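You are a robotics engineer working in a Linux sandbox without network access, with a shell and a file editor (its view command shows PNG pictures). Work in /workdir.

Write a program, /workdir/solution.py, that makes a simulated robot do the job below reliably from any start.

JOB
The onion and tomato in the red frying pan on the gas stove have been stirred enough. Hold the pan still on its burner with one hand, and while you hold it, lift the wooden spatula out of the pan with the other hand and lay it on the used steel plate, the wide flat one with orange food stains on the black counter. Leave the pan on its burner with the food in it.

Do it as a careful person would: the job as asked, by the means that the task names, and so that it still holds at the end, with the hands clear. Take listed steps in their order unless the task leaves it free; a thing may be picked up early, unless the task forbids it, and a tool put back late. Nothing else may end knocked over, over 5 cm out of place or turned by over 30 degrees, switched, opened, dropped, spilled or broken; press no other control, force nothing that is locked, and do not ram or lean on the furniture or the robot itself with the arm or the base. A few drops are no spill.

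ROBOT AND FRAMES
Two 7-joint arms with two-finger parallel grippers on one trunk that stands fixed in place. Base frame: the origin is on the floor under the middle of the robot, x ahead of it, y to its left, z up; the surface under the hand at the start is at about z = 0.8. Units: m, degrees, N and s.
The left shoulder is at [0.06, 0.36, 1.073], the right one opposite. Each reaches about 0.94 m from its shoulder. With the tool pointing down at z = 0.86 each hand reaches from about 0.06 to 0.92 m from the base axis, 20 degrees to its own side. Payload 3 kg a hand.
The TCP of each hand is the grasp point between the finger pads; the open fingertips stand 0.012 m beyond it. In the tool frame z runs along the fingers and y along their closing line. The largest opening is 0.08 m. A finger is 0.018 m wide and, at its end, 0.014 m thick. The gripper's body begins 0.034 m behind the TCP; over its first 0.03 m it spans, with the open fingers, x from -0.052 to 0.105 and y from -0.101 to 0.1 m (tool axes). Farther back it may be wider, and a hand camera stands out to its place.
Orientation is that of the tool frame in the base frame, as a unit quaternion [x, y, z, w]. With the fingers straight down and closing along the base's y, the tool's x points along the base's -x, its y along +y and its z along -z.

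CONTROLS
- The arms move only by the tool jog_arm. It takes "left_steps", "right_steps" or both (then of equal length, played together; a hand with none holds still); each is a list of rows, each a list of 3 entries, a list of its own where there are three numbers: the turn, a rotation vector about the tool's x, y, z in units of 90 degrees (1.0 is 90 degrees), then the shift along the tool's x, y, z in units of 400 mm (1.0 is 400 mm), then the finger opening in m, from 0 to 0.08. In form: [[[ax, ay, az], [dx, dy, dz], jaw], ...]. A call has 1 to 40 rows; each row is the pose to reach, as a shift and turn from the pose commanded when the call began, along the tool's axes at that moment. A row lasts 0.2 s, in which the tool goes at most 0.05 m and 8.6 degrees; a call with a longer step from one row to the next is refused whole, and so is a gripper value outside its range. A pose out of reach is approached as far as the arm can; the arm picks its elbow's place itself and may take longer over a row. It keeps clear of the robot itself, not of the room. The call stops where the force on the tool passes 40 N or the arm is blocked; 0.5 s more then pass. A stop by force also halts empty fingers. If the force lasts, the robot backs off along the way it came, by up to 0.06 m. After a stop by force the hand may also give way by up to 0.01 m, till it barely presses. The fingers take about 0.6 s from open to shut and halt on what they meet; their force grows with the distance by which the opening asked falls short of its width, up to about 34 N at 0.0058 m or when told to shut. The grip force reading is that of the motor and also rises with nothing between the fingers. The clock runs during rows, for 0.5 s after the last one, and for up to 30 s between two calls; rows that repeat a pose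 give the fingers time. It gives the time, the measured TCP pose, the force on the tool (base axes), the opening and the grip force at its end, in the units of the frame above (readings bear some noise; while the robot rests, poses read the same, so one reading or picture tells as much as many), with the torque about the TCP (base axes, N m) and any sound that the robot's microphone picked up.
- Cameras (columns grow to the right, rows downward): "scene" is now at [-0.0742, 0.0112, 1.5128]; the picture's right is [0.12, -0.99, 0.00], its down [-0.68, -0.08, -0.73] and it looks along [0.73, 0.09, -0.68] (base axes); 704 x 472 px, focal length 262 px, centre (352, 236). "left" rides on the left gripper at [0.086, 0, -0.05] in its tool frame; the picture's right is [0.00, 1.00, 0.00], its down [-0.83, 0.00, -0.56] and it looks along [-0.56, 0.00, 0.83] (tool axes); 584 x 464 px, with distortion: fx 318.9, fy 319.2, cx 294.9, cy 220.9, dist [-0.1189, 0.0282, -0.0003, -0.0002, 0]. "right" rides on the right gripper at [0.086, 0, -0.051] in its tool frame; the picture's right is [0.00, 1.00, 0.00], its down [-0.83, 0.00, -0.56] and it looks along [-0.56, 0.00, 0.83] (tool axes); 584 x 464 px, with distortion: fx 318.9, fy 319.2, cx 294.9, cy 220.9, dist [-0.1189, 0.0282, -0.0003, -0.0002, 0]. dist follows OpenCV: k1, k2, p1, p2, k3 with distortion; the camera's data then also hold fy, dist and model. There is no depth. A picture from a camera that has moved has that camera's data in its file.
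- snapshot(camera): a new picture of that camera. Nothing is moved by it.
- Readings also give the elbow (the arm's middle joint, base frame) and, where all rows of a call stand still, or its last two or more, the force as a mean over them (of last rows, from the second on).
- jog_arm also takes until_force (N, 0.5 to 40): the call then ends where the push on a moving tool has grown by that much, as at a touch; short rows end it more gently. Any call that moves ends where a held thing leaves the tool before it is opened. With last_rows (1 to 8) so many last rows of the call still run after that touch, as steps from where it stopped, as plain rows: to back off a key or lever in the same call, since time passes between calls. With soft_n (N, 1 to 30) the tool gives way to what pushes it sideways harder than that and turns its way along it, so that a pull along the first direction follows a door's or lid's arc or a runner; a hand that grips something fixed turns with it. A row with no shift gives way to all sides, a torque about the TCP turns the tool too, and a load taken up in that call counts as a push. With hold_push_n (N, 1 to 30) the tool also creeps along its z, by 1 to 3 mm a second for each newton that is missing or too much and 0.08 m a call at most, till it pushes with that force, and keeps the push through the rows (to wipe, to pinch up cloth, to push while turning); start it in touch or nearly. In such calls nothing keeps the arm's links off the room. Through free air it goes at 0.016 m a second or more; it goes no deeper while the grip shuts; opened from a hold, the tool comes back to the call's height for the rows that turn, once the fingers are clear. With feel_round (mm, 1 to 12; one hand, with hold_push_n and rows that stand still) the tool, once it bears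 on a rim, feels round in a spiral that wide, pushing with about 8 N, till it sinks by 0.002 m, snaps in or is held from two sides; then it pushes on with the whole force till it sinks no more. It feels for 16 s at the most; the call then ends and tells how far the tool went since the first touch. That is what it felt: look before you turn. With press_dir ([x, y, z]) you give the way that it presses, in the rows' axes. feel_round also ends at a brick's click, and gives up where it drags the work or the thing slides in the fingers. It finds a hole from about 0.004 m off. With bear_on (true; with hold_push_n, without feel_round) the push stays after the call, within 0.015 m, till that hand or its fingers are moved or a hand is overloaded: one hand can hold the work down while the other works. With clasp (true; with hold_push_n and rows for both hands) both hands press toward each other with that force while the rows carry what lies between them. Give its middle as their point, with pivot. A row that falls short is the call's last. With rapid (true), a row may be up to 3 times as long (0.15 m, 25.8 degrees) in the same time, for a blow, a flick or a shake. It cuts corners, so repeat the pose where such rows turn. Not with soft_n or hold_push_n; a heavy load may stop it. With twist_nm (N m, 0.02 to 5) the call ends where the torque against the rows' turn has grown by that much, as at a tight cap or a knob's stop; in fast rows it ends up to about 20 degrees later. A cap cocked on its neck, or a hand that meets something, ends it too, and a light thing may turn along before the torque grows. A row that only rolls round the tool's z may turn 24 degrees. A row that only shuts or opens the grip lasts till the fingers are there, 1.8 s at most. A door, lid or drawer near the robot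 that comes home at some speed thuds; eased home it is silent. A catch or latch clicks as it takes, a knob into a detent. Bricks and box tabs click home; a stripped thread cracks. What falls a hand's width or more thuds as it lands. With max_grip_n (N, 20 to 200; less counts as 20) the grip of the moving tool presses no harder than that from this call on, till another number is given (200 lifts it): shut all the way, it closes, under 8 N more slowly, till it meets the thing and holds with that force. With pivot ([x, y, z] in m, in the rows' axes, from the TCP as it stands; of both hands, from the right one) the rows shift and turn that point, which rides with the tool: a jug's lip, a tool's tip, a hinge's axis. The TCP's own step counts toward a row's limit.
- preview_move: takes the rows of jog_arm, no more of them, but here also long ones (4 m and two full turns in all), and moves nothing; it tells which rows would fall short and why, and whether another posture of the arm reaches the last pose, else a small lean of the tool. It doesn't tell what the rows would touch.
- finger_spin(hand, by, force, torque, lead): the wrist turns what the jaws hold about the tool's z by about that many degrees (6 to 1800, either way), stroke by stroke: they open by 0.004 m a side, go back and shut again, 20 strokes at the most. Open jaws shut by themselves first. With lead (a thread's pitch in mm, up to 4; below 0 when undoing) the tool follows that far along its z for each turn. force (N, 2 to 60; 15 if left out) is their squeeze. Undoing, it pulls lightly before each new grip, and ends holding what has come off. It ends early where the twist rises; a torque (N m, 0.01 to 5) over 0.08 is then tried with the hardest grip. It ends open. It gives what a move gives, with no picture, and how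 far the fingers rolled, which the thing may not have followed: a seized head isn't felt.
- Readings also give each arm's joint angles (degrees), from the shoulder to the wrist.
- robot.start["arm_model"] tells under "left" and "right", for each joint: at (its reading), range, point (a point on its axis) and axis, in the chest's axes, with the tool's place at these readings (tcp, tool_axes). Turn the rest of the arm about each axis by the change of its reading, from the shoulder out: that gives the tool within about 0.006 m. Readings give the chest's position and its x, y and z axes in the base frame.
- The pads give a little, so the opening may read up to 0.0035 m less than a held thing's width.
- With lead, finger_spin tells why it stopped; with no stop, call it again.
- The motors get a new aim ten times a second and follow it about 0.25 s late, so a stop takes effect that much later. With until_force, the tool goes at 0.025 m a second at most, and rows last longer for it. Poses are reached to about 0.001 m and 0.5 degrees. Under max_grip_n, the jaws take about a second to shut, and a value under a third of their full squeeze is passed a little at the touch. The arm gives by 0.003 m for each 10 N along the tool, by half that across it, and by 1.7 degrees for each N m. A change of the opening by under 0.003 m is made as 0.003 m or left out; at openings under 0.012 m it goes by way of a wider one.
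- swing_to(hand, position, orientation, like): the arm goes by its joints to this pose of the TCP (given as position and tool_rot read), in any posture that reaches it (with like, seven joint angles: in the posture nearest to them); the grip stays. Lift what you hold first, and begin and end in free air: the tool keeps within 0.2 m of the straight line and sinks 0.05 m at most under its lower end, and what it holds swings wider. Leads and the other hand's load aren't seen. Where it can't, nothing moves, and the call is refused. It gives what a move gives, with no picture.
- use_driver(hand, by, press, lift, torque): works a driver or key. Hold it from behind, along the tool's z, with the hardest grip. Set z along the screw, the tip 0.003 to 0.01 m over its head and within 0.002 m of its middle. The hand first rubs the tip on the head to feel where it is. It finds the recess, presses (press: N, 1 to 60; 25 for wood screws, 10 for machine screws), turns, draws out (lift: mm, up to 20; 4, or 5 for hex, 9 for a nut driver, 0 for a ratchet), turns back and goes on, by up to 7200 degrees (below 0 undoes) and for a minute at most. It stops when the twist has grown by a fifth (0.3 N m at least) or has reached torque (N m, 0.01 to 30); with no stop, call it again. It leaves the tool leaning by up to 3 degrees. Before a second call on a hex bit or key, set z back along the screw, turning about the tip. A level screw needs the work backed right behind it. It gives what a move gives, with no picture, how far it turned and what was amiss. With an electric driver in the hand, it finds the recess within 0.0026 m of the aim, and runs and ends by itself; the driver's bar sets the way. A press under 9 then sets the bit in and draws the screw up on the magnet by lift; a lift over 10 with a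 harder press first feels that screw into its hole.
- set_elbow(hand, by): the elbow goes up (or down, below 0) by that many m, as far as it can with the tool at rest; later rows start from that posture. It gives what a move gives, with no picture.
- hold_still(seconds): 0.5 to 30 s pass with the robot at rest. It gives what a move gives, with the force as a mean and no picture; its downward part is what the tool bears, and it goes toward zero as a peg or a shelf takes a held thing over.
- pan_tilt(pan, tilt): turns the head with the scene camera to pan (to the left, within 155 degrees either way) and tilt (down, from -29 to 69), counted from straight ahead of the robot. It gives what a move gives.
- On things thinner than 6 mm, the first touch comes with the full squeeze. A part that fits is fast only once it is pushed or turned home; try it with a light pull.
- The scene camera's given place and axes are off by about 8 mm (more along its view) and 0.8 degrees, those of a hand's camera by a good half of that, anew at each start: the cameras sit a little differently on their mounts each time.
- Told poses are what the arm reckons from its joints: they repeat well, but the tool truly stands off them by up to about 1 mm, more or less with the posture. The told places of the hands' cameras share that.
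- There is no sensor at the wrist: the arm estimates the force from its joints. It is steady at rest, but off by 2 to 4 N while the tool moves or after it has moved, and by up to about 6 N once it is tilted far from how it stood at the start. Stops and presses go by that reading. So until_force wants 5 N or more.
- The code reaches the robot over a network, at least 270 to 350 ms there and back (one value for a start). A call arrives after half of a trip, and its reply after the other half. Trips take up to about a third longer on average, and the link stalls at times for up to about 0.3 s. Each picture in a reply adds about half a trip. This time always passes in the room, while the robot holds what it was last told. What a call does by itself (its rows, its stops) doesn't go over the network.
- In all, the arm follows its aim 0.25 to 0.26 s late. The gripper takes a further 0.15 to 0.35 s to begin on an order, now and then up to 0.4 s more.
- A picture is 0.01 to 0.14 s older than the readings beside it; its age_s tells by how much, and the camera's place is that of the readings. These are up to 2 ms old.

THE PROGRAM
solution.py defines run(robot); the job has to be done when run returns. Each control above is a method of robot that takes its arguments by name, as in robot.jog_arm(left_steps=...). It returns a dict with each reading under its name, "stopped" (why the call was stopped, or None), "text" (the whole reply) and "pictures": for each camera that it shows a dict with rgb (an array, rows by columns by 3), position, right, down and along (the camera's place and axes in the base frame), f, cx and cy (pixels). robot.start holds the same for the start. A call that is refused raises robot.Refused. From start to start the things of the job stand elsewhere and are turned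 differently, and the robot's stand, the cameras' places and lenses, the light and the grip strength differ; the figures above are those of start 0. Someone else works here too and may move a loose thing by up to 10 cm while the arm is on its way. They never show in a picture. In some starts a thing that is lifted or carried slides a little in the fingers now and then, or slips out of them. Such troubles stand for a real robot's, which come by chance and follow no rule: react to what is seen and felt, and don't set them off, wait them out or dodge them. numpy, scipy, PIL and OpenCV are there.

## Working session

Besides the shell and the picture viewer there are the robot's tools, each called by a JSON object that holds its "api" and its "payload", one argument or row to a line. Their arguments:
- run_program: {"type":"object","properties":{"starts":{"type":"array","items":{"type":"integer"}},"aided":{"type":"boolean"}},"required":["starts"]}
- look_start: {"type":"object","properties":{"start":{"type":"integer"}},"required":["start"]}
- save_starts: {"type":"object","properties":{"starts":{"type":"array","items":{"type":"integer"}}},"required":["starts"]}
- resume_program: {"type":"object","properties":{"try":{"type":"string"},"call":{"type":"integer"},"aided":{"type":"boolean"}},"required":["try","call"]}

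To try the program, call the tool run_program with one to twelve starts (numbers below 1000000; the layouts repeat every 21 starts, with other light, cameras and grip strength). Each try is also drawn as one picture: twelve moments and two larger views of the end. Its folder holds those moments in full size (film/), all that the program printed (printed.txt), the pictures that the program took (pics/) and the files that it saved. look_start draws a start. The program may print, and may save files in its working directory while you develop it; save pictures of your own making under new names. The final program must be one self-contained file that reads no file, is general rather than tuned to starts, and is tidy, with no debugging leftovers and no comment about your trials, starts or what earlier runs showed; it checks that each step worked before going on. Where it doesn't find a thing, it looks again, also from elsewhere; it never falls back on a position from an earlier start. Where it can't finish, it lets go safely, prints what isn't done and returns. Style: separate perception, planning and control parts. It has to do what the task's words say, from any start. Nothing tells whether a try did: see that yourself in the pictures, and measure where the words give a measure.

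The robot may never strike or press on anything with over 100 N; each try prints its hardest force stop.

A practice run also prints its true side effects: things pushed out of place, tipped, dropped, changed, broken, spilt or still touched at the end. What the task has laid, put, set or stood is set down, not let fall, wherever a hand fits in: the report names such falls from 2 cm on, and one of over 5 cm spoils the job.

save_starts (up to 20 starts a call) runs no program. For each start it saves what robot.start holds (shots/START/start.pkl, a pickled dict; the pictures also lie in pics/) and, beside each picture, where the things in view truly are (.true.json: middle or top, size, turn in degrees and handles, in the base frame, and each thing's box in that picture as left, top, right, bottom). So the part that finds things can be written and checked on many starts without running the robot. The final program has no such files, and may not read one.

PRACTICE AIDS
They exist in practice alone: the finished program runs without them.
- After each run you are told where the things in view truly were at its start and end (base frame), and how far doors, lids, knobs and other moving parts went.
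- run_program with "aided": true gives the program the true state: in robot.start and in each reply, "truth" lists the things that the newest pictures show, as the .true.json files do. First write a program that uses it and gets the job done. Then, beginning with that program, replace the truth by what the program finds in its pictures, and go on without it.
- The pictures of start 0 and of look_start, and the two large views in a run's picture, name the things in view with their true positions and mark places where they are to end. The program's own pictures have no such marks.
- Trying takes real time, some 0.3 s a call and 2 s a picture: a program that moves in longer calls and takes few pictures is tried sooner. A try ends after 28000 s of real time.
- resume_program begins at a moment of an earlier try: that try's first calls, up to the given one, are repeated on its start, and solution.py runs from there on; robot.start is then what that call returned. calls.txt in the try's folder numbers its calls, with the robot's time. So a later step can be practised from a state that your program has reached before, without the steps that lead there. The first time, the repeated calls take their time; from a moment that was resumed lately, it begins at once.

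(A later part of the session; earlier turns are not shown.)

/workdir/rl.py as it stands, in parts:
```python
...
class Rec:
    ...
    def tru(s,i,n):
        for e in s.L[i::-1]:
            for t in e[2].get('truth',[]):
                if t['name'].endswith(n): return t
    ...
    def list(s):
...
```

{"api": "run_program", "payload": {
  "starts": [200,201,202,203,204,205,206,207,208,209,212,214]
}}

```text
start 200: the program ran to its end; ended at 63 s after 34 calls; force stops 0; side effects: none; picture: runs/012_start200/film.png
truly, at the start (base frame, m): red frying pan middle [0.799, 0.146, 0.978], turned 155.0 degrees; wooden spatula middle [0.774, 0.089, 0.995], turned 39.0 degrees; used steel plate middle [0.526, -0.18, 0.811], turned 161.0 degrees; right burner knob middle [0.707, -0.244, 0.868], turned to 0.0 degrees (shut 0.0, open 180.0); left burner knob middle [0.707, 0.1, 0.868], turned to 0.0 degrees (shut 0.0, open 180.0); steel pot lid middle [0.874, -0.257, 1.074], turned -90.0 degrees; black cooking pot middle [0.874, -0.257, 1.002], turned -20.0 degrees; sponge middle [0.61, -0.45, 0.816]; pan support middle [0.876, 0.104, 0.932], turned -90.0 degrees; chilli middle [0.78, 0.45, 0.816], turned -20.0 degrees; small steel bowl middle [0.771, -0.016, 0.933], turned -90.0 degrees; pan support middle [0.876, -0.24, 0.932], turned -90.0 degrees; chilli middle [0.795, 0.485, 0.816], turned -14.0 degrees; yellow chopping board middle [0.85, 0.424, 0.804], turned -102.0 degrees
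truly, at the end (base frame, m): red frying pan middle [0.799, 0.147, 0.978], turned 155.0 degrees; wooden spatula middle [0.508, -0.212, 0.819], turned 60.0 degrees; used steel plate middle [0.526, -0.18, 0.811], turned 161.0 degrees; left burner knob middle [0.707, 0.1, 0.868], turned to 0.0 degrees (shut 0.0, open 180.0); small steel bowl middle [0.771, -0.016, 0.933], turned -90.0 degrees; pan support middle [0.876, 0.104, 0.932], turned -90.0 degrees; right burner knob middle [0.707, -0.244, 0.868], turned to 0.0 degrees (shut 0.0, open 180.0); steel pot lid middle [0.874, -0.257, 1.074], turned -90.0 degrees; black cooking pot middle [0.874, -0.257, 1.002], turned -20.0 degrees; chilli middle [0.78, 0.45, 0.816], turned -20.0 degrees
truly, parts that move: right burner knob turns from 0 (shut) to 180 (open) degrees: 0 at the start, 0 to 0 on the way, 0 at the end; left burner knob turns from 0 (shut) to 180 (open) degrees: 0 at the start, 0 to 0 on the way, 0 at the end
The spatula lies on the plate and the pan stands on its burner.

start 201: the program ran to its end; ended at 85 s after 47 calls; force stops 0; side effects: none; picture: runs/012_start201/film.png
truly, at the start (base frame, m): red frying pan middle [0.699, 0.096, 0.978], turned 155.0 degrees; wooden spatula middle [0.674, 0.039, 0.995], turned 39.0 degrees; used steel plate middle [0.412, -0.225, 0.811], turned -85.0 degrees; steel pot lid middle [0.774, -0.307, 1.074], turned -90.0 degrees; left burner knob middle [0.607, 0.05, 0.868], turned to 0.0 degrees (shut 0.0, open 180.0); small steel bowl middle [0.671, -0.066, 0.933], turned -90.0 degrees; black cooking pot middle [0.774, -0.307, 1.002], turned -20.0 degrees; right burner knob middle [0.607, -0.294, 0.868], turned to 0.0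 degrees (shut 0.0, open 180.0); pan support middle [0.776, 0.054, 0.932], turned -90.0 degrees; brass burner cap middle [0.776, -0.29, 0.933], turned -90.0 degrees; pan support middle [0.776, -0.29, 0.932], turned -90.0 degrees
truly, at the end (base frame, m): red frying pan middle [0.698, 0.096, 0.978], turned 155.0 degrees; wooden spatula middle [0.403, -0.261, 0.819], turned 74.0 degrees; used steel plate middle [0.412, -0.225, 0.811], turned -85.0 degrees; left burner knob middle [0.607, 0.05, 0.868], turned to 0.0 degrees (shut 0.0, open 180.0); small steel bowl middle [0.671, -0.066, 0.933], turned -90.0 degrees; pan support middle [0.776, 0.054, 0.932], turned -90.0 degrees; right burner knob middle [0.607, -0.294, 0.868], turned to 0.0 degrees (shut 0.0, open 180.0); steel pot lid middle [0.774, -0.307, 1.074], turned -90.0 degrees; black cooking pot middle [0.774, -0.307, 1.002], turned -20.0 degrees; chilli middle [0.68, 0.4, 0.816], turned -20.0 degrees
truly, parts that move: left burner knob turns from 0 (shut) to 180 (open) degrees: 0 at the start, 0 to 0 on the way, 0 at the end; right burner knob turns from 0 (shut) to 180 (open) degrees: 0 at the start, 0 to 0 on the way, 0 at the end
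Trying again to lay the spatula on the plate: stopped in row 17 (right hand): the held thing left the tool; the commanded pose is now the measured one
The spatula lies on the plate and the pan stands on its burner.

start 202: the program ran to its end; ended at 64 s after 33 calls; force stops 0; side effects: none; picture: runs/012_start202/film.png
truly, at the start (base frame, m): red frying pan middle [0.799, 0.096, 0.978], turned 155.0 degrees; wooden spatula middle [0.774, 0.039, 0.995], turned 39.0 degrees; used steel plate middle [0.469, 0.156, 0.811], turned -140.0 degrees; small steel bowl middle [0.771, -0.066, 0.933], turned -90.0 degrees; steel pot lid middle [0.874, -0.307, 1.074], turned -90.0 degrees; right burner knob middle [0.707, -0.294, 0.868], turned to 0.0 degrees (shut 0.0, open 180.0); black cooking pot middle [0.874, -0.307, 1.002], turned -20.0 degrees
truly, at the end (base frame, m): red frying pan middle [0.799, 0.096, 0.978], turned 155.0 degrees; wooden spatula middle [0.448, 0.123, 0.819], turned 60.0 degrees; used steel plate middle [0.469, 0.156, 0.811], turned -140.0 degrees; left burner knob middle [0.707, 0.05, 0.868], turned to 0.0 degrees (shut 0.0, open 180.0); small steel bowl middle [0.771, -0.066, 0.933], turned -90.0 degrees; pan support middle [0.876, 0.054, 0.932], turned -90.0 degrees; right burner knob middle [0.707, -0.294, 0.868], turned to 0.0 degrees (shut 0.0, open 180.0); steel pot lid middle [0.874, -0.307, 1.074], turned -90.0 degrees; black cooking pot middle [0.874, -0.307, 1.002], turned -20.0 degrees; chilli middle [0.78, 0.4, 0.816], turned -20.0 degrees
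truly, parts that move: right burner knob turns from 0 (shut) to 180 (open) degrees: 0 at the start, 0 to 0 on the way, 0 at the end; left burner knob turns from 0 (shut) to 180 (open) degrees: 0 at the start, 0 to 0 on the way, 0 at the end; right vessel cupboard door turns from 0 (shut) to 108 (open) degrees: 0 at the start, 0 to 0 on the way, 0 at the end
The spatula lies on the plate and the pan stands on its burner.

start 203: the program ran to its end; ended at 98 s after 54 calls; force stops 0; side effects: none; picture: runs/012_start203/film.png
truly, at the start (base frame, m): red frying pan middle [0.799, 0.096, 0.978], turned 155.0 degrees; wooden spatula middle [0.774, 0.039, 0.995], turned 39.0 degrees; used steel plate middle [0.441, -0.088, 0.811], turned -103.0 degrees; steel pot lid middle [0.874, -0.307, 1.074], turned -90.0 degrees; black cooking pot middle [0.874, -0.307, 1.002], turned -20.0 degrees; right burner knob middle [0.707, -0.294, 0.868], turned to 0.0 degrees (shut 0.0, open 180.0); small steel bowl middle [0.771, -0.066, 0.933], turned -90.0 degrees; left burner knob middle [0.707, 0.05, 0.868], turned to 0.0 degrees (shut 0.0, open 180.0); brass burner cap middle [0.876, -0.29, 0.933], turned -90.0 degrees; pan support middle [0.876, -0.29, 0.932], turned -90.0 degrees
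truly, at the end (base frame, m): red frying pan middle [0.798, 0.095, 0.978], turned 155.0 degrees; wooden spatula middle [0.42, -0.125, 0.817], turned 60.0 degrees; used steel plate middle [0.441, -0.088, 0.811], turned -103.0 degrees; left burner knob middle [0.707, 0.05, 0.868], turned to 0.0 degrees (shut 0.0, open 180.0); small steel bowl middle [0.771, -0.066, 0.933], turned -90.0 degrees; pan support middle [0.876, 0.054, 0.932], turned -90.0 degrees; right burner knob middle [0.707, -0.294, 0.868], turned to 0.0 degrees (shut 0.0, open 180.0); steel pot lid middle [0.874, -0.307, 1.074], turned -90.0 degrees; black cooking pot middle [0.874, -0.307, 1.002], turned -20.0 degrees; chilli middle [0.78, 0.4, 0.816], turned -20.0 degrees
truly, parts that move: right burner knob turns from 0 (shut) to 180 (open) degrees: 0 at the start, 0 to 0 on the way, 0 at the end; left burner knob turns from 0 (shut) to 180 (open) degrees: 0 at the start, 0 to 0 on the way, 0 at the end
Trying again to lay the spatula on the plate: stopped in row 9 (right hand): the held thing left the tool; the commanded pose is now the measured one
The spatula lies on the plate and the pan stands on its burner.

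start 204: the program ran to its end; ended at 63 s after 33 calls; force stops 0; side effects: none; picture: runs/012_start204/film.png
truly, at the start (base frame, m): red frying pan middle [0.749, 0.096, 0.978], turned 155.0 degrees; wooden spatula middle [0.724, 0.039, 0.995], turned 39.0 degrees; used steel plate middle [0.419, 0.105, 0.811], turned 145.0 degrees; steel pot lid middle [0.824, -0.307, 1.074], turned -90.0 degrees; black cooking pot middle [0.824, -0.307, 1.002], turned -20.0 degrees; small steel bowl middle [0.721, -0.066, 0.933], turned -90.0 degrees; pan support middle [0.826, -0.29, 0.932], turned -90.0 degrees; right burner knob middle [0.657, -0.294, 0.868], turned to 0.0 degrees (shut 0.0, open 180.0); chilli middle [0.73, 0.4, 0.816], turned -20.0 degrees; chilli middle [0.745, 0.435, 0.816], turned -14.0 degrees; jackfruit seed middle [0.578, 0.615, 0.811], turned -47.0 degrees; jackfruit seed middle [0.614, 0.608, 0.81], turned -7.0 degrees; jackfruit seed middle [0.6, 0.623, 0.812], turned 0.0 degrees; yellow chopping board middle [0.8, 0.374, 0.804], turned -102.0 degrees; jackfruit seed middle [0.624, 0.627, 0.813], turned 125.0 degrees; left burner knob middle [0.657, 0.05, 0.868], turned to 0.0 degrees (shut 0.0, open 180.0)
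truly, at the end (base frame, m): red frying pan middle [0.748, 0.096, 0.978], turned 155.0 degrees; wooden spatula middle [0.398, 0.069, 0.819], turned 60.0 degrees; used steel plate middle [0.419, 0.105, 0.811], turned 145.0 degrees; left burner knob middle [0.657, 0.05, 0.868], turned to 0.0 degrees (shut 0.0, open 180.0); small steel bowl middle [0.721, -0.066, 0.933], turned -90.0 degrees; pan support middle [0.826, 0.054, 0.932], turned -90.0 degrees; right burner knob middle [0.657, -0.294, 0.868], turned to 0.0 degrees (shut 0.0, open 180.0); steel pot lid middle [0.824, -0.307, 1.074], turned -90.0 degrees; black cooking pot middle [0.824, -0.307, 1.002], turned -20.0 degrees; chilli middle [0.73, 0.4, 0.816], turned -20.0 degrees
truly, parts that move: right burner knob turns from 0 (shut) to 180 (open) degrees: 0 at the start, 0 to 0 on the way, 0 at the end; left burner knob turns from 0 (shut) to 180 (open) degrees: 0 at the start, 0 to 0 on the way, 0 at the end; right vessel cupboard door turns from 0 (shut) to 108 (open) degrees: 0 at the start, 0 to 0 on the way, 0 at the end
The spatula lies on the plate and the pan stands on its burner.

start 205: the program ran to its end; ended at 65 s after 33 calls; force stops 0; side effects: none; picture: runs/012_start205/film.png
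truly, at the start (base frame, m): red frying pan middle [0.749, 0.046, 0.978], turned 155.0 degrees; wooden spatula middle [0.724, -0.011, 0.995], turned 39.0 degrees; used steel plate middle [0.36, 0.049, 0.811], turned 180.0 degrees; small steel bowl middle [0.721, -0.116, 0.933], turned -90.0 degrees; left burner knob middle [0.657, 0.0, 0.868], turned to 0.0 degrees (shut 0.0, open 180.0); right burner knob middle [0.657, -0.344, 0.868], turned to 0.0 degrees (shut 0.0, open 180.0); steel pot lid middle [0.824, -0.357, 1.074], turned -90.0 degrees; black cooking pot middle [0.824, -0.357, 1.002], turned -20.0 degrees; pan support middle [0.826, 0.004, 0.932], turned -90.0 degrees; brass burner cap middle [0.826, -0.34, 0.933], turned -90.0 degrees; chilli middle [0.73, 0.35, 0.816], turned -20.0 degrees; pan support middle [0.826, -0.34, 0.932], turned -90.0 degrees
truly, at the end (base frame, m): red frying pan middle [0.748, 0.046, 0.978], turned 155.0 degrees; wooden spatula middle [0.342, 0.015, 0.819], turned 60.0 degrees; used steel plate middle [0.36, 0.049, 0.811], turned 180.0 degrees; left burner knob middle [0.657, 0.0, 0.868], turned to 0.0 degrees (shut 0.0, open 180.0); small steel bowl middle [0.721, -0.116, 0.933], turned -90.0 degrees; pan support middle [0.826, 0.004, 0.932], turned -90.0 degrees; right burner knob middle [0.657, -0.344, 0.868], turned to 0.0 degrees (shut 0.0, open 180.0); steel pot lid middle [0.824, -0.357, 1.074], turned -90.0 degrees; black cooking pot middle [0.824, -0.357, 1.002], turned -20.0 degrees; chilli middle [0.73, 0.35, 0.816], turned -20.0 degrees
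truly, parts that move: left burner knob turns from 0 (shut) to 180 (open) degrees: 0 at the start, 0 to 0 on the way, 0 at the end; right burner knob turns from 0 (shut) to 180 (open) degrees: 0 at the start, 0 to 0 on the way, 0 at the end; right vessel cupboard door turns from 0 (shut) to 108 (open) degrees: 0 at the start, 0 to 0 on the way, 0 at the end
The spatula lies on the plate and the pan stands on its burner.

start 206: the program ran to its end; ended at 63 s after 33 calls; force stops 0; side effects: none; picture: runs/012_start206/film.png
truly, at the start (base frame, m): red frying pan middle [0.749, 0.046, 0.978], turned 155.0 degrees; wooden spatula middle [0.724, -0.011, 0.995], turned 39.0 degrees; used steel plate middle [0.448, 0.037, 0.811], turned -92.0 degrees; small steel bowl middle [0.721, -0.116, 0.933], turned -90.0 degrees; steel pot lid middle [0.824, -0.357, 1.074], turned -90.0 degrees; left burner knob middle [0.657, 0.0, 0.868], turned to 0.0 degrees (shut 0.0, open 180.0); right burner knob middle [0.657, -0.344, 0.868], turned to 0.0 degrees (shut 0.0, open 180.0)
truly, at the end (base frame, m): red frying pan middle [0.749, 0.046, 0.978], turned 155.0 degrees; wooden spatula middle [0.429, 0.004, 0.819], turned 60.0 degrees; used steel plate middle [0.448, 0.037, 0.811], turned -92.0 degrees; left burner knob middle [0.657, 0.0, 0.868], turned to 0.0 degrees (shut 0.0, open 180.0); small steel bowl middle [0.721, -0.116, 0.933], turned -90.0 degrees; pan support middle [0.826, 0.004, 0.932], turned -90.0 degrees; right burner knob middle [0.657, -0.344, 0.868], turned to 0.0 degrees (shut 0.0, open 180.0); steel pot lid middle [0.824, -0.357, 1.074], turned -90.0 degrees; black cooking pot middle [0.824, -0.357, 1.002],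 turned -20.0 degrees; chilli middle [0.73, 0.35, 0.816], turned -20.0 degrees
truly, parts that move: left burner knob turns from 0 (shut) to 180 (open) degrees: 0 at the start, 0 to 0 on the way, 0 at the end; right burner knob turns from 0 (shut) to 180 (open) degrees: 0 at the start, 0 to 0 on the way, 0 at the end; right vessel cupboard door turns from 0 (shut) to 108 (open) degrees: 0 at the start, 0 to 0 on the way, 0 at the end
The spatula lies on the plate and the pan stands on its burner.

start 207: the program ran to its end; ended at 62 s after 33 calls; force stops 0; side effects: none; picture: runs/012_start207/film.png
truly, at the start (base frame, m): red frying pan middle [0.799, 0.096, 0.978], turned 155.0 degrees; wooden spatula middle [0.774, 0.039, 0.995], turned 39.0 degrees; used steel plate middle [0.543, -0.016, 0.811], turned -41.0 degrees; right burner knob middle [0.707, -0.294, 0.868], turned to 0.0 degrees (shut 0.0, open 180.0); small steel bowl middle [0.771, -0.066, 0.933], turned -90.0 degrees; steel pot lid middle [0.874, -0.307, 1.074], turned -90.0 degrees; black cooking pot middle [0.874, -0.307, 1.002], turned -20.0 degrees; left burner knob middle [0.707, 0.05, 0.868], turned to 0.0 degrees (shut 0.0, open 180.0)
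truly, at the end (base frame, m): red frying pan middle [0.799, 0.096, 0.978], turned 155.0 degrees; wooden spatula middle [0.524, -0.05, 0.819], turned 59.0 degrees; used steel plate middle [0.543, -0.016, 0.811], turned -41.0 degrees; left burner knob middle [0.707, 0.05, 0.868], turned to 0.0 degrees (shut 0.0, open 180.0); small steel bowl middle [0.771, -0.066, 0.933], turned -90.0 degrees; pan support middle [0.876, 0.054, 0.932], turned -90.0 degrees; right burner knob middle [0.707, -0.294, 0.868], turned to 0.0 degrees (shut 0.0, open 180.0); steel pot lid middle [0.874, -0.307, 1.074], turned -90.0 degrees; black cooking pot middle [0.874, -0.307, 1.002], turned -20.0 degrees; chilli middle [0.78, 0.4, 0.816], turned -20.0 degrees
truly, parts that move: right burner knob turns from 0 (shut) to 180 (open) degrees: 0 at the start, 0 to 0 on the way, 0 at the end; left burner knob turns from 0 (shut) to 180 (open) degrees: 0 at the start, 0 to 0 on the way, 0 at the end; right vessel cupboard door turns from 0 (shut) to 108 (open) degrees: 0 at the start, 0 to 0 on the way, 0 at the end
The spatula lies on the plate and the pan stands on its burner.

start 208: the program ran to its end; ended at 68 s after 35 calls; force stops 0; side effects: none; picture: runs/012_start208/film.png
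truly, at the start (base frame, m): red frying pan middle [0.749, 0.046, 0.978], turned 155.0 degrees; wooden spatula middle [0.724, -0.011, 0.995], turned 39.0 degrees; used steel plate middle [0.359, -0.225, 0.811], turned 168.0 degrees; steel pot lid middle [0.824, -0.357, 1.074], turned -90.0 degrees; black cooking pot middle [0.824, -0.357, 1.002], turned -20.0 degrees; small steel bowl middle [0.721, -0.116, 0.933], turned -90.0 degrees; right burner knob middle [0.657, -0.344, 0.868], turned to 0.0 degrees (shut 0.0, open 180.0); brass burner cap middle [0.826, -0.34, 0.933], turned -90.0 degrees; pan support middle [0.826, -0.34, 0.932], turned -90.0 degrees; left burner knob middle [0.657, 0.0, 0.868], turned to 0.0 degrees (shut 0.0, open 180.0); pan support middle [0.826, 0.004, 0.932], turned -90.0 degrees
truly, at the end (base frame, m): red frying pan middle [0.749, 0.047, 0.978], turned 155.0 degrees; wooden spatula middle [0.356, -0.264, 0.819], turned 91.0 degrees; used steel plate middle [0.359, -0.225, 0.811], turned 168.0 degrees; left burner knob middle [0.657, 0.0, 0.868], turned to 0.0 degrees (shut 0.0, open 180.0); small steel bowl middle [0.721, -0.116, 0.933], turned -90.0 degrees; pan support middle [0.826, 0.004, 0.932], turned -90.0 degrees; right burner knob middle [0.657, -0.344, 0.868], turned to 0.0 degrees (shut 0.0, open 180.0); steel pot lid middle [0.824, -0.357, 1.074], turned -90.0 degrees; black cooking pot middle [0.824, -0.357, 1.002], turned -20.0 degrees; chilli middle [0.73, 0.35, 0.816], turned -20.0 degrees
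truly, parts that move: right burner knob turns from 0 (shut) to 180 (open) degrees: 0 at the start, 0 to 0 on the way, 0 at the end; left burner knob turns from 0 (shut) to 180 (open) degrees: 0 at the start, 0 to 0 on the way, 0 at the end
The spatula lies on the plate and the pan stands on its burner.

start 209: the program ran to its end; ended at 61 s after 33 calls; force stops 0; side effects: none; picture: runs/012_start209/film.png
truly, at the start (base frame, m): red frying pan middle [0.799, 0.096, 0.978], turned 155.0 degrees; wooden spatula middle [0.774, 0.039, 0.995], turned 39.0 degrees; used steel plate middle [0.452, -0.21, 0.811], turned 131.0 degrees; left burner knob middle [0.707, 0.05, 0.868], turned to 0.0 degrees (shut 0.0, open 180.0); small steel bowl middle [0.771, -0.066, 0.933], turned -90.0 degrees; pan support middle [0.876, 0.054, 0.932], turned -90.0 degrees; right burner knob middle [0.707, -0.294, 0.868], turned to 0.0 degrees (shut 0.0, open 180.0); steel pot lid middle [0.874, -0.307, 1.074], turned -90.0 degrees
truly, at the end (base frame, m): red frying pan middle [0.798, 0.096, 0.978], turned 155.0 degrees; wooden spatula middle [0.433, -0.245, 0.819], turned 60.0 degrees; used steel plate middle [0.452, -0.21, 0.811], turned 131.0 degrees; left burner knob middle [0.707, 0.05, 0.868], turned to 0.0 degrees (shut 0.0, open 180.0); small steel bowl middle [0.771, -0.066, 0.933], turned -90.0 degrees; pan support middle [0.876, 0.054, 0.932], turned -90.0 degrees; right burner knob middle [0.707, -0.294, 0.868], turned to 0.0 degrees (shut 0.0, open 180.0); steel pot lid middle [0.874, -0.307, 1.074], turned -90.0 degrees; black cooking pot middle [0.874, -0.307, 1.002], turned -20.0 degrees; chilli middle [0.78, 0.4, 0.816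], turned -20.0 degrees
truly, parts that move: left burner knob turns from 0 (shut) to 180 (open) degrees: 0 at the start, 0 to 0 on the way, 0 at the end; right burner knob turns from 0 (shut) to 180 (open) degrees: 0 at the start, 0 to 0 on the way, 0 at the end
The spatula lies on the plate and the pan stands on its burner.

start 212: the program ran to its end; ended at 67 s after 34 calls; force stops 0; side effects: none; picture: runs/012_start212/film.png
truly, at the start (base frame, m): red frying pan middle [0.749, 0.096, 0.978], turned 155.0 degrees; wooden spatula middle [0.724, 0.039, 0.995], turned 39.0 degrees; used steel plate middle [0.39, -0.233, 0.811], turned 15.0 degrees; steel pot lid middle [0.824, -0.307, 1.074], turned -90.0 degrees; black cooking pot middle [0.824, -0.307, 1.002], turned -20.0 degrees; right burner knob middle [0.657, -0.294, 0.868], turned to 0.0 degrees (shut 0.0, open 180.0); left burner knob middle [0.657, 0.05, 0.868], turned to 0.0 degrees (shut 0.0, open 180.0); brass burner cap middle [0.826, -0.29, 0.933], turned -90.0 degrees; pan support middle [0.826, -0.29, 0.932], turned -90.0 degrees; small steel bowl middle [0.721, -0.066, 0.933], turned -90.0 degrees
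truly, at the end (base frame, m): red frying pan middle [0.749, 0.096, 0.978], turned 155.0 degrees; wooden spatula middle [0.38, -0.269, 0.819], turned 75.0 degrees; used steel plate middle [0.39, -0.233, 0.811], turned 15.0 degrees; left burner knob middle [0.657, 0.05, 0.868], turned to 0.0 degrees (shut 0.0, open 180.0); small steel bowl middle [0.721, -0.066, 0.933], turned -90.0 degrees; pan support middle [0.826, 0.054, 0.932], turned -90.0 degrees; right burner knob middle [0.657, -0.294, 0.868], turned to 0.0 degrees (shut 0.0, open 180.0); steel pot lid middle [0.824, -0.307, 1.074], turned -90.0 degrees; black cooking pot middle [0.824, -0.307, 1.002], turned -20.0 degrees; chilli middle [0.73, 0.4, 0.816], turned -20.0 degrees
truly, parts that move: right burner knob turns from 0 (shut) to 180 (open) degrees: 0 at the start, 0 to 0 on the way, 0 at the end; left burner knob turns from 0 (shut) to 180 (open) degrees: 0 at the start, 0 to 0 on the way, 0 at the end
The spatula lies on the plate and the pan stands on its burner.

start 214: the program ran to its end; ended at 87 s after 46 calls; force stops 0; side effects: none; picture: runs/012_start214/film.png
truly, at the start (base frame, m): red frying pan middle [0.799, 0.146, 0.978], turned 155.0 degrees; wooden spatula middle [0.774, 0.089, 0.995], turned 39.0 degrees; used steel plate middle [0.42, 0.101, 0.811], turned -155.0 degrees; steel pot lid middle [0.874, -0.257, 1.074], turned -90.0 degrees; black cooking pot middle [0.874, -0.257, 1.002], turned -20.0 degrees; small steel bowl middle [0.771, -0.016, 0.933], turned -90.0 degrees; right burner knob middle [0.707, -0.244, 0.868], turned to 0.0 degrees (shut 0.0, open 180.0); brass burner cap middle [0.876, -0.24, 0.933], turned -90.0 degrees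; pan support middle [0.876, -0.24, 0.932], turned -90.0 degrees; left burner knob middle [0.707, 0.1, 0.868], turned to 0.0 degrees (shut 0.0, open 180.0)
truly, at the end (base frame, m): red frying pan middle [0.798, 0.145, 0.978], turned 155.0 degrees; wooden spatula middle [0.402, 0.071, 0.819], turned 61.0 degrees; used steel plate middle [0.42, 0.101, 0.811], turned -155.0 degrees; left burner knob middle [0.707, 0.1, 0.868], turned to 0.0 degrees (shut 0.0, open 180.0); small steel bowl middle [0.771, -0.016, 0.933], turned -90.0 degrees; pan support middle [0.876, 0.104, 0.932], turned -90.0 degrees; right burner knob middle [0.707, -0.244, 0.868], turned to 0.0 degrees (shut 0.0, open 180.0); steel pot lid middle [0.874, -0.257, 1.074], turned -90.0 degrees; black cooking pot middle [0.874, -0.257, 1.002], turned -20.0 degrees; chilli middle [0.78, 0.45, 0.816], turned -20.0 degrees
truly, parts that move: right burner knob turns from 0 (shut) to 180 (open) degrees: 0 at the start, 0 to 0 on the way, 0 at the end; left burner knob turns from 0 (shut) to 180 (open) degrees: 0 at the start, 0 to 0 on the way, 0 at the end; right vessel cupboard door turns from 0 (shut) to 108 (open) degrees: 0 at the start, 0 to 0 on the way, 0 at the end
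Trying again to lay the spatula on the plate: stopped in row 8 (right hand): the held thing left the tool; the commanded pose is now the measured one
The spatula lies on the plate and the pan stands on its burner.
```

```bash
cd /workdir && cp solution.py good_012.py && cat runs/012_start201/calls.txt | cut -c1-160 | sed -n 15,50p; cat runs/012_start203/calls.txt | cut -c1-160 | sed -n 15,56p
```

```text
15 25.5 s snapshot
16 27.4 s jog_arm
17 31.2 s jog_arm
18 33.1 s jog_arm
19 37.4 s jog_arm
20 39.3 s jog_arm
21 40.7 s jog_arm
22 42.0 s jog_arm
23 42.3 s snapshot
24 44.7 s jog_arm
25 45.1 s snapshot
26 45.8 s preview_move
27 47.4 s jog_arm
28 47.8 s snapshot
29 49.6 s jog_arm
30 53.5 s jog_arm
31 55.3 s jog_arm
32 59.6 s jog_arm
33 60.0 s preview_move
34 60.4 s preview_move
35 64.7 s jog_arm
36 65.0 s snapshot
37 66.9 s jog_arm
38 67.3 s snapshot
39 71.6 s jog_arm
40 73.5 s jog_arm
41 74.9 s jog_arm
42 76.4 s jog_arm
43 76.7 s snapshot
44 79.3 s jog_arm
45 81.6 s jog_arm
46 84.0 s jog_arm
47 84.4 s snapshot
15 26.8 s snapshot
16 28.8 s jog_arm
17 32.6 s jog_arm
18 35.2 s jog_arm
19 39.6 s jog_arm
20 40.0 s preview_move
21 42.6 s jog_arm
22 44.5 s jog_arm
23 46.0 s jog_arm
24 47.9 s jog_arm
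25 48.3 s snapshot
26 50.4 s jog_arm
27 50.9 s snapshot
28 53.7 s jog_arm
29 54.0 s snapshot
30 57.2 s jog_arm
31 57.6 s snapshot
32 61.2 s jog_arm
33 61.6 s snapshot
34 62.3 s preview_move
35 63.8 s jog_arm
36 64.1 s snapshot
37 66.1 s jog_arm
38 70.0 s jog_arm
39 71.9 s jog_arm
40 74.9 s jog_arm
41 75.4 s preview_move
42 77.5 s jog_arm
43 77.8 s snapshot
44 79.9 s jog_arm
45 80.3 s snapshot
46 84.6 s jog_arm
47 86.7 s jog_arm
48 88.2 s jog_arm
49 89.7 s jog_arm
50 90.0 s snapshot
51 92.7 s jog_arm
52 95.0 s jog_arm
53 97.5 s jog_arm
54 97.8 s snapshot
```

View /workdir/runs/012_start203/film.png

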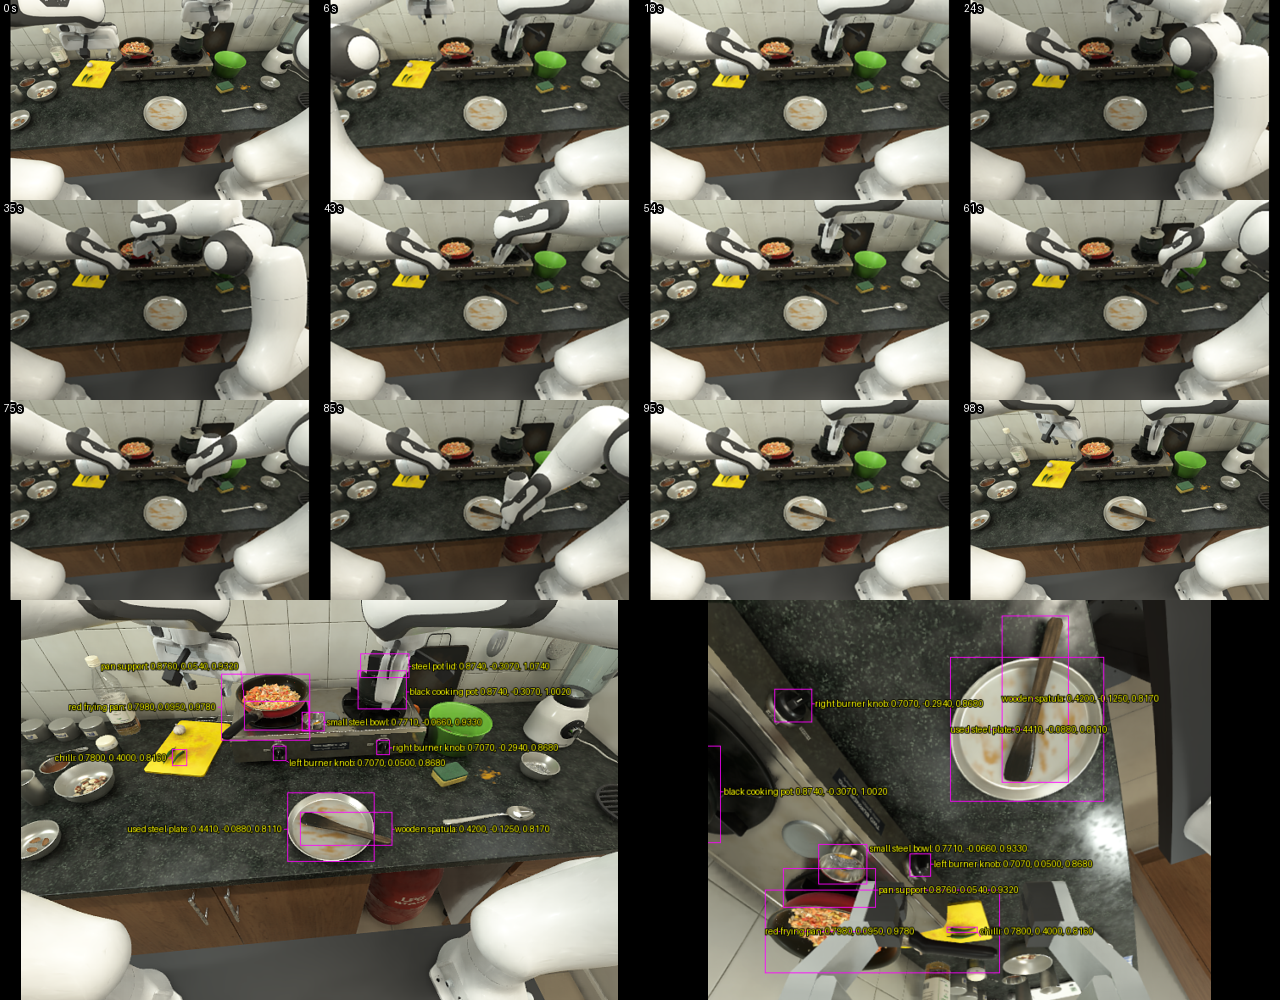

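View /workdir/runs/011_start129/film.png

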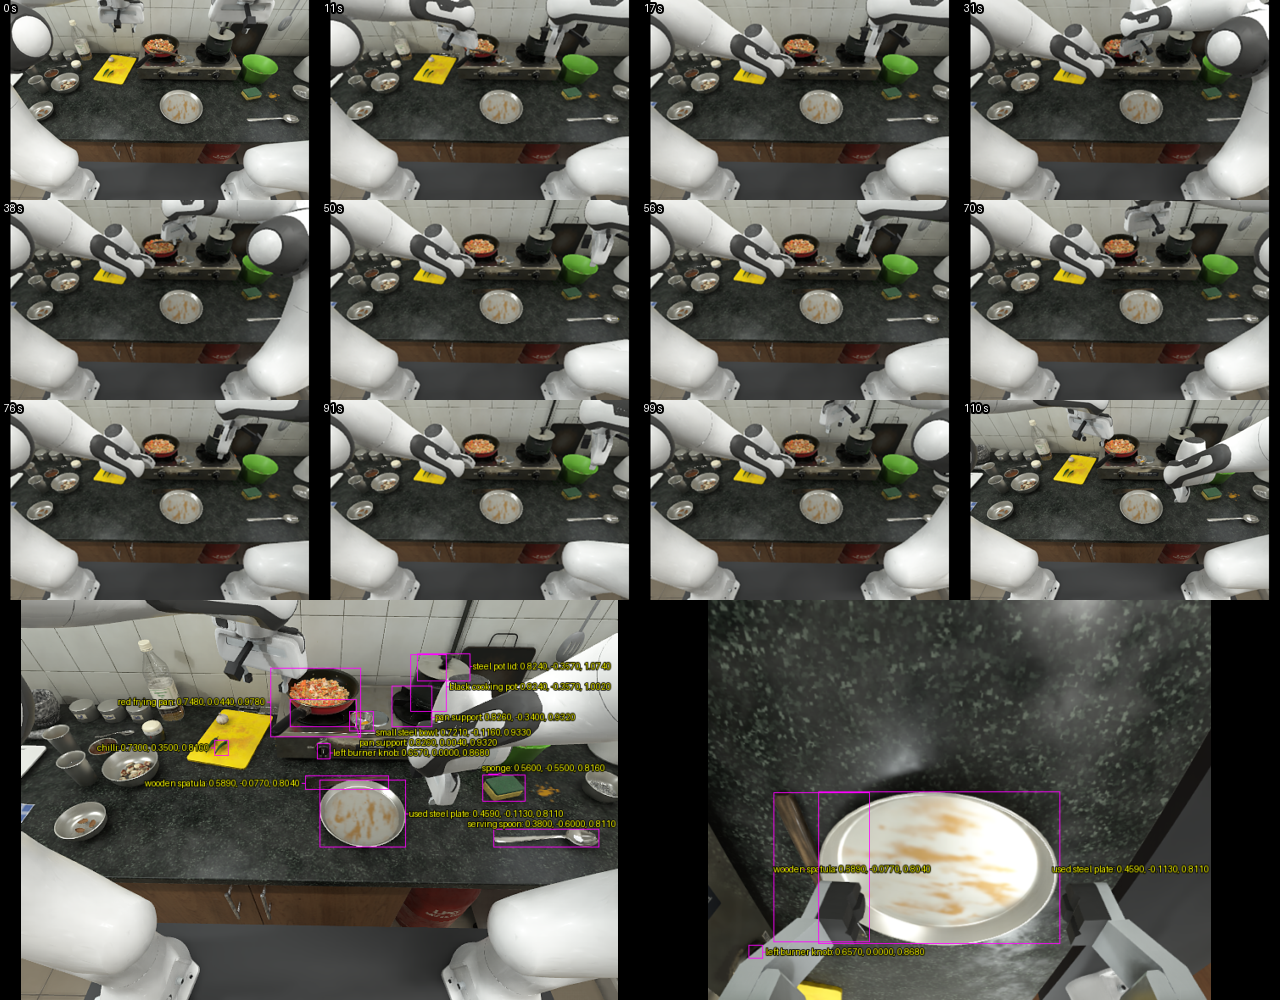

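```bash
cd /workdir && python -c "
from rl import *
r=Rec('011_start129'); r.list()" | sed -n 18,64p; python -c "
from rl import *
r=Rec('011_start125'); r.list()
for i in r.snaps: print(i,r.tru(i,'plate')['centre'])" | sed -n 18,100p
```

```text
18 33.7 right 3 [0.6471, -0.0729, 1.0245] 38 0.0197 42.6 [0.4, -1.5, -0.6]  
19 38.1 right 17 [0.6666, -0.0802, 1.0923] 39 0.0193 42.8 [0.1, -0.9, -3.8]  
20    preview_move every row is in reach
21 40.3 right 3 [0.6004, -0.1351, 1.0918] 45 0.0193 43.0 [-0.3, 1.3, -1.9]  
22 42.1 right 3 [0.6005, -0.1349, 1.0918] 45 0.0403 0.0 [-0.3, 1.5, -1.3]  
23 44.0 right 3 [0.6004, -0.1349, 1.0919] 45 0.0 30.9 [-0.6, 1.5, -1.4]  
24 45.8 right 3 [0.6004, -0.1348, 1.0919] 45 0.0442 0.0 [-0.4, 1.4, -1.6]  
25 47.2 right 3 [0.6007, -0.1349, 1.1421] 45 0.0442 0.0 [1.2, -0.5, -2.1]  
26 49.9 right 9 [0.4082, -0.4128, 1.1709] 65 0.0442 0.0 [0.1, 1.0, -2.4]  
27    snap right (array([ 0.603, -0.207,  0.804, 96.   ,  0.   ]), array([-0.184,  0.215,  0.367, -9.934]))
28 52.9 right 8 [0.3485, -0.1421, 1.169] 10 0.0442 0.2 [0.2, -1.1, -2.5]  
29    snap right (array([ 0.603, -0.207,  0.804, 96.   ,  0.   ]), array([ 0.091,  0.246,  0.365, -8.682]))
30 55.9 right 8 [0.4684, -0.2416, 1.169] 65 0.0442 0.0 [-0.3, -0.7, -1.6]  
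31    snap right (array([ 0.603, -0.207,  0.804, 96.   ,  0.   ]), array([-0.02 ,  0.137,  0.365,  0.774]))
32 58.4 right 6 [0.5791, -0.1021, 1.1705] 25 0.0442 0.1 [-0.3, -0.8, -1.1]  
33    snap right (array([ 0.603, -0.207,  0.804, 96.   ,  0.   ]), array([ 0.107,  0.012,  0.367, -1.052]))
34 60.4 right 3 [0.6578, -0.1534, 1.1708] 45 0.0442 0.0 [0.2, 0.6, -0.4]  
35    snap right (array([ 0.603, -0.207,  0.804, 96.   ,  0.   ]), array([ 0.048, -0.06 ,  0.367,  0.575]))
36 61.9 right 1 [0.6587, -0.1519, 1.169] 45 0.0442 0.1 [-0.4, -0.5, -0.7]  
37    snap right (array([ 0.603, -0.207,  0.804, 96.   ,  0.   ]), array([ 0.049, -0.061,  0.365, -0.351]))
38 66.3 right 13 [0.4489, -0.263, 0.9392] 96 0.08 0.0 [-0.4, -1.1, -1.0]  
39    snap right (array([ 0.603, -0.207,  0.804, 96.   ,  0.   ]), array([-0.039,  0.159,  0.135, -0.018]))
40 69.8 right 10 [0.58, -0.1024, 1.1689] 25 0.08 0.1 [-1.7, -0.2, -2.8]  
41    snap right (array([ 0.603, -0.207,  0.804, 96.   ,  0.   ]), array([ 0.107,  0.012,  0.365, -0.472]))
42 73.7 right 10 [0.4485, -0.2625, 0.9395] 96 0.08 0.0 [-0.9, 0.1, -1.8]  
43    snap right (array([ 0.603, -0.207,  0.804, 96.   ,  0.   ]), array([-0.039,  0.159,  0.135, -0.093]))
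44 76.4 right 6 [0.4687, -0.2429, 1.1703] 64 0.08 0.1 [0.0, -0.6, -4.6]  
45    snap right (array([ 0.603, -0.207,  0.804, 96.   ,  0.   ]), array([-0.021,  0.137,  0.366,  0.421]))
46 79.4 right 6 [0.4482, -0.2631, 0.9389] 96 0.08 0.1 [0.1, -0.6, -1.3]  
47    snap right (array([ 0.603, -0.207,  0.804, 96.   ,  0.   ]), array([-0.039,  0.159,  0.135, -0.085]))
48 83.3 right 12 [0.35, -0.142, 1.1704] 10 0.08 0.1 [0.3, -2.0, -2.8]  
49    snap right (array([ 0.603, -0.207,  0.804, 96.   ,  0.   ]), array([0.091, 0.244, 0.366, 0.   ]))
50 87.7 right 12 [0.4471, -0.2624, 0.9401] 95 0.08 0.1 [0.6, -0.7, 0.7]  
51    snap right (array([ 0.603, -0.207,  0.804, 96.   ,  0.   ]), array([-0.039,  0.161,  0.136, -0.076]))
52 90.7 right 7 [0.408, -0.4119, 1.17] 65 0.08 0.0 [-0.6, -0.4, -1.4]  
53    snap right (array([ 0.603, -0.207,  0.804, 96.   ,  0.   ]), array([-0.183,  0.215,  0.366, -9.87 ]))
54 93.9 right 7 [0.4478, -0.2637, 0.9395] 99 0.08 0.1 [-0.4, -0.5, -1.8]  
55    snap right (array([ 0.603, -0.207,  0.804, 96.   ,  0.   ]), array([-0.04 ,  0.16 ,  0.135, -0.316]))
56 99.5 right 20 [0.6582, -0.1527, 1.1715] 45 0.08 0.0 [-0.6, -0.6, -2.1]  
57    snap right (array([ 0.603, -0.207,  0.804, 96.   ,  0.   ]), array([ 0.048, -0.061,  0.367,  0.104]))
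58 103.9 right 13 [0.4474, -0.2615, 0.9396] 95 0.08 0.1 [-0.8, -0.2, -0.8]  
59    snap right (array([ 0.603, -0.207,  0.804, 96.   ,  0.   ]), array([-0.038,  0.16 ,  0.136, -0.076]))
60 107.0 left 3 [0.5907, 0.1185, 1.0007] -25 0.0799 0.1 [-0.2, 0.2, 0.0]  
61 109.4 left 8 [0.5589, 0.134, 1.1512] -25 0.0799 0.0 [1.3, 1.8, -0.9]  
18 33.8 right 3 [0.6981, -0.0223, 1.0251] 39 0.0201 24.7 [0.2, -0.1, 2.1]  
19 38.2 right 17 [0.7174, -0.0296, 1.0912] 39 0.0198 25.3 [1.3, -0.9, 0.0]  
20    preview_move every row is in reach
21 41.2 right 8 [0.5417, -0.1735, 1.0908] 55 0.0198 24.6 [-0.2, 0.4, 0.5]  
22 43.0 right 3 [0.5416, -0.1736, 1.0919] 55 0.0399 0.1 [0.4, -0.5, 0.4]  
23 44.9 right 3 [0.5415, -0.1736, 1.0919] 55 0.0 19.6 [0.3, -0.4, 0.4]  
24 46.8 right 3 [0.5415, -0.1736, 1.0919] 55 0.0432 0.1 [0.3, -0.5, 0.4]  
25 48.3 right 3 [0.5412, -0.1732, 1.1414] 55 0.0432 0.1 [0.1, 0.1, -1.5]  
26 50.4 right 6 [0.4591, -0.3611, 1.1709] 65 0.0432 0.0 [-0.3, 1.0, 0.4]  
27    snap right (array([ 0.365, -0.105,  0.804, 28.   , -0.   ]), array([-0.038, -0.271,  0.367, -9.692]))
28 53.5 right 8 [0.3992, -0.0889, 1.1671] 10 0.0432 0.0 [0.3, -1.5, 0.0]  
29    snap right (array([ 0.365, -0.105,  0.804, 28.   , -0.   ]), array([ 0.037, -0.002,  0.363, -0.776]))
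30 56.5 right 8 [0.5193, -0.1897, 1.17] 65 0.0432 0.1 [-0.5, 0.7, 0.9]  
31    snap right (array([ 0.365, -0.105,  0.804, 28.   , -0.   ]), array([ 0.096, -0.148,  0.366,  0.108]))
32 59.1 right 6 [0.6283, -0.0499, 1.1713] 25 0.0432 0.1 [0.0, -1.0, -0.5]  
33    snap right (array([ 0.365, -0.105,  0.804, 28.   , -0.   ]), array([ 0.258, -0.075,  0.367,  0.442]))
34 61.1 right 3 [0.7087, -0.1001, 1.1703] 45 0.0432 0.0 [-0.4, 0.2, 0.6]  
35    snap right (array([ 0.365, -0.105,  0.804, 28.   , -0.   ]), array([ 0.305, -0.157,  0.366,  0.011]))
36 62.8 right 1 [0.7084, -0.0999, 1.1698] 45 0.0432 0.0 [0.0, 0.4, 0.5]  
37    snap right (array([ 0.365, -0.105,  0.804, 28.   , -0.   ]), array([ 0.305, -0.157,  0.366, -0.119]))
38 65.1 right 3 [0.6282, -0.0502, 1.1695] 25 0.0432 0.1 [-0.1, -0.6, 1.0]  
39    snap right (array([ 0.365, -0.105,  0.804, 28.   , -0.   ]), array([ 0.258, -0.075,  0.365,  0.049]))
40 68.0 right 6 [0.5191, -0.19, 1.1698] 66 0.0432 0.1 [0.9, 1.0, 0.7]  
41    snap right (array([ 0.365, -0.105,  0.804, 28.   , -0.   ]), array([ 0.096, -0.148,  0.366,  0.12 ]))
42 71.2 right 7 [0.3995, -0.1727, 0.9388] 26 0.0801 0.0 [0.8, -0.4, 1.0]  
43    snap right (array([ 0.365, -0.105,  0.804, 28.   , -0.   ]), array([-0.002, -0.076,  0.135, -0.251]))
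44 74.3 right 7 [0.3973, -0.0892, 1.17] 10 0.0801 0.1 [-1.2, -1.3, 0.6]  
45    snap right (array([ 0.365, -0.105,  0.804, 28.   , -0.   ]), array([ 0.035, -0.001,  0.366,  0.286]))
46 77.5 right 7 [0.4004, -0.1751, 0.9399] 28 0.0801 0.1 [0.0, 1.1, 2.3]  
47    snap right (array([ 0.365, -0.105,  0.804, 28.   , -0.   ]), array([-0.002, -0.079,  0.136, -0.25 ]))
48    preview_move every row is in reach
49 80.2 right 4 [0.471, -0.0477, 0.8733] 28 0.0801 0.0 [-1.1, -1.2, 1.4]  
50    snap right (array([ 0.365, -0.105,  0.804, 28.   , -0.   ]), array([ 0.12 ,  0.001,  0.069, -0.111]))
51 82.5 right 3 [0.4701, -0.0483, 0.8439] 28 0.0441 0.0 [-1.0, -0.1, 1.9]  
52 86.6 right 16 [0.4696, -0.049, 0.8125] 28 0.0441 0.1 [0.2, -0.9, 1.2] 7.0 
53 88.5 right 3 [0.4697, -0.049, 0.8125] 28 0.0201 25.6 [0.3, -1.0, 1.3]  
54 91.6 right 11 [0.4693, -0.0489, 0.9325] 28 0.0201 24.9 [-0.9, -1.0, -0.2]  
55    preview_move every row is in reach
56 94.2 right 7 [0.426, -0.2532, 0.9364] 60 0.0201 25.0 [0.3, 0.8, 0.2]  
57    snap right (array([ 0.368, -0.355,  0.935, 60.   ,  3.549]), array([ 0.117,  0.   ,  0.009, -0.147]))
58    preview_move every row is in reach
59 96.9 right 4 [0.5266, -0.2444, 0.9339] 60 0.0201 24.7 [-0.4, -0.4, 0.5]  
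60    snap right (array([ 0.468, -0.347,  0.933, 60.   ,  3.569]), array([ 0.118,  0.   ,  0.008, -0.129]))
61 99.1 right 4 [0.5252, -0.2451, 0.8613] 60 0.0201 25.0 [-1.3, 0.5, 1.7]  
62    snap right (array([ 0.466, -0.347,  0.862, 60.   ,  4.433]), array([ 0.118, -0.001,  0.008,  0.579]))
63 103.8 right 16 [0.5256, -0.2443, 0.8308] 60 0.0201 25.0 [0.9, -0.2, 1.8] 7.0 
64 105.8 right 3 [0.5256, -0.2443, 0.8308] 60 0.0441 0.1 [0.8, -0.2, 2.1]  
65 107.2 right 3 [0.5262, -0.2443, 0.8808] 60 0.0441 0.0 [0.3, -0.6, -1.0]  
66 109.2 right 4 [0.4903, -0.3047, 0.9908] 60 0.0441 0.1 [-0.8, -0.8, 0.5]  
67    snap right (array([ 0.467, -0.346,  0.831, 60.   ,  6.228]), array([0.03 , 0.   , 0.164, 6.171]))
68 111.9 right 6 [0.4976, -0.2093, 1.1699] 65 0.0441 0.0 [-1.5, -0.8, -0.1]  
69 114.0 left 3 [0.6398, 0.1704, 0.9999] -25 0.0801 0.1 [-0.2, -0.3, 0.3]  
70 116.6 left 8 [0.609, 0.1856, 1.1501] -25 0.0801 0.2 [-0.6, -0.2, -0.7]  
71    snap left (array([ 0.467, -0.346,  0.831, 60.   ,  6.228]), array([0.096, 0.041, 0.351, 6.148]))
3 [0.452, -0.21, 0.811]
5 [0.452, -0.21, 0.811]
7 [0.452, -0.21, 0.811]
12 [0.452, -0.21, 0.811]
15 [0.452, -0.21, 0.811]
27 [0.452, -0.21, 0.811]
29 [0.452, -0.21, 0.811]
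31 [0.452, -0.21, 0.811]
33 [0.452, -0.21, 0.811]
35 [0.452, -0.21, 0.811]
37 [0.452, -0.21, 0.811]
39 [0.452, -0.21, 0.811]
41 [0.452, -0.21, 0.811]
43 [0.452, -0.21, 0.811]
45 [0.452, -0.21, 0.811]
47 [0.452, -0.21, 0.811]
50 [0.55, -0.2, 0.811]
57 [0.55, -0.2, 0.811]
60 [0.55, -0.2, 0.811]
62 [0.55, -0.2, 0.811]
67 [0.55, -0.2, 0.811]
71 [0.55, -0.2, 0.811]
```

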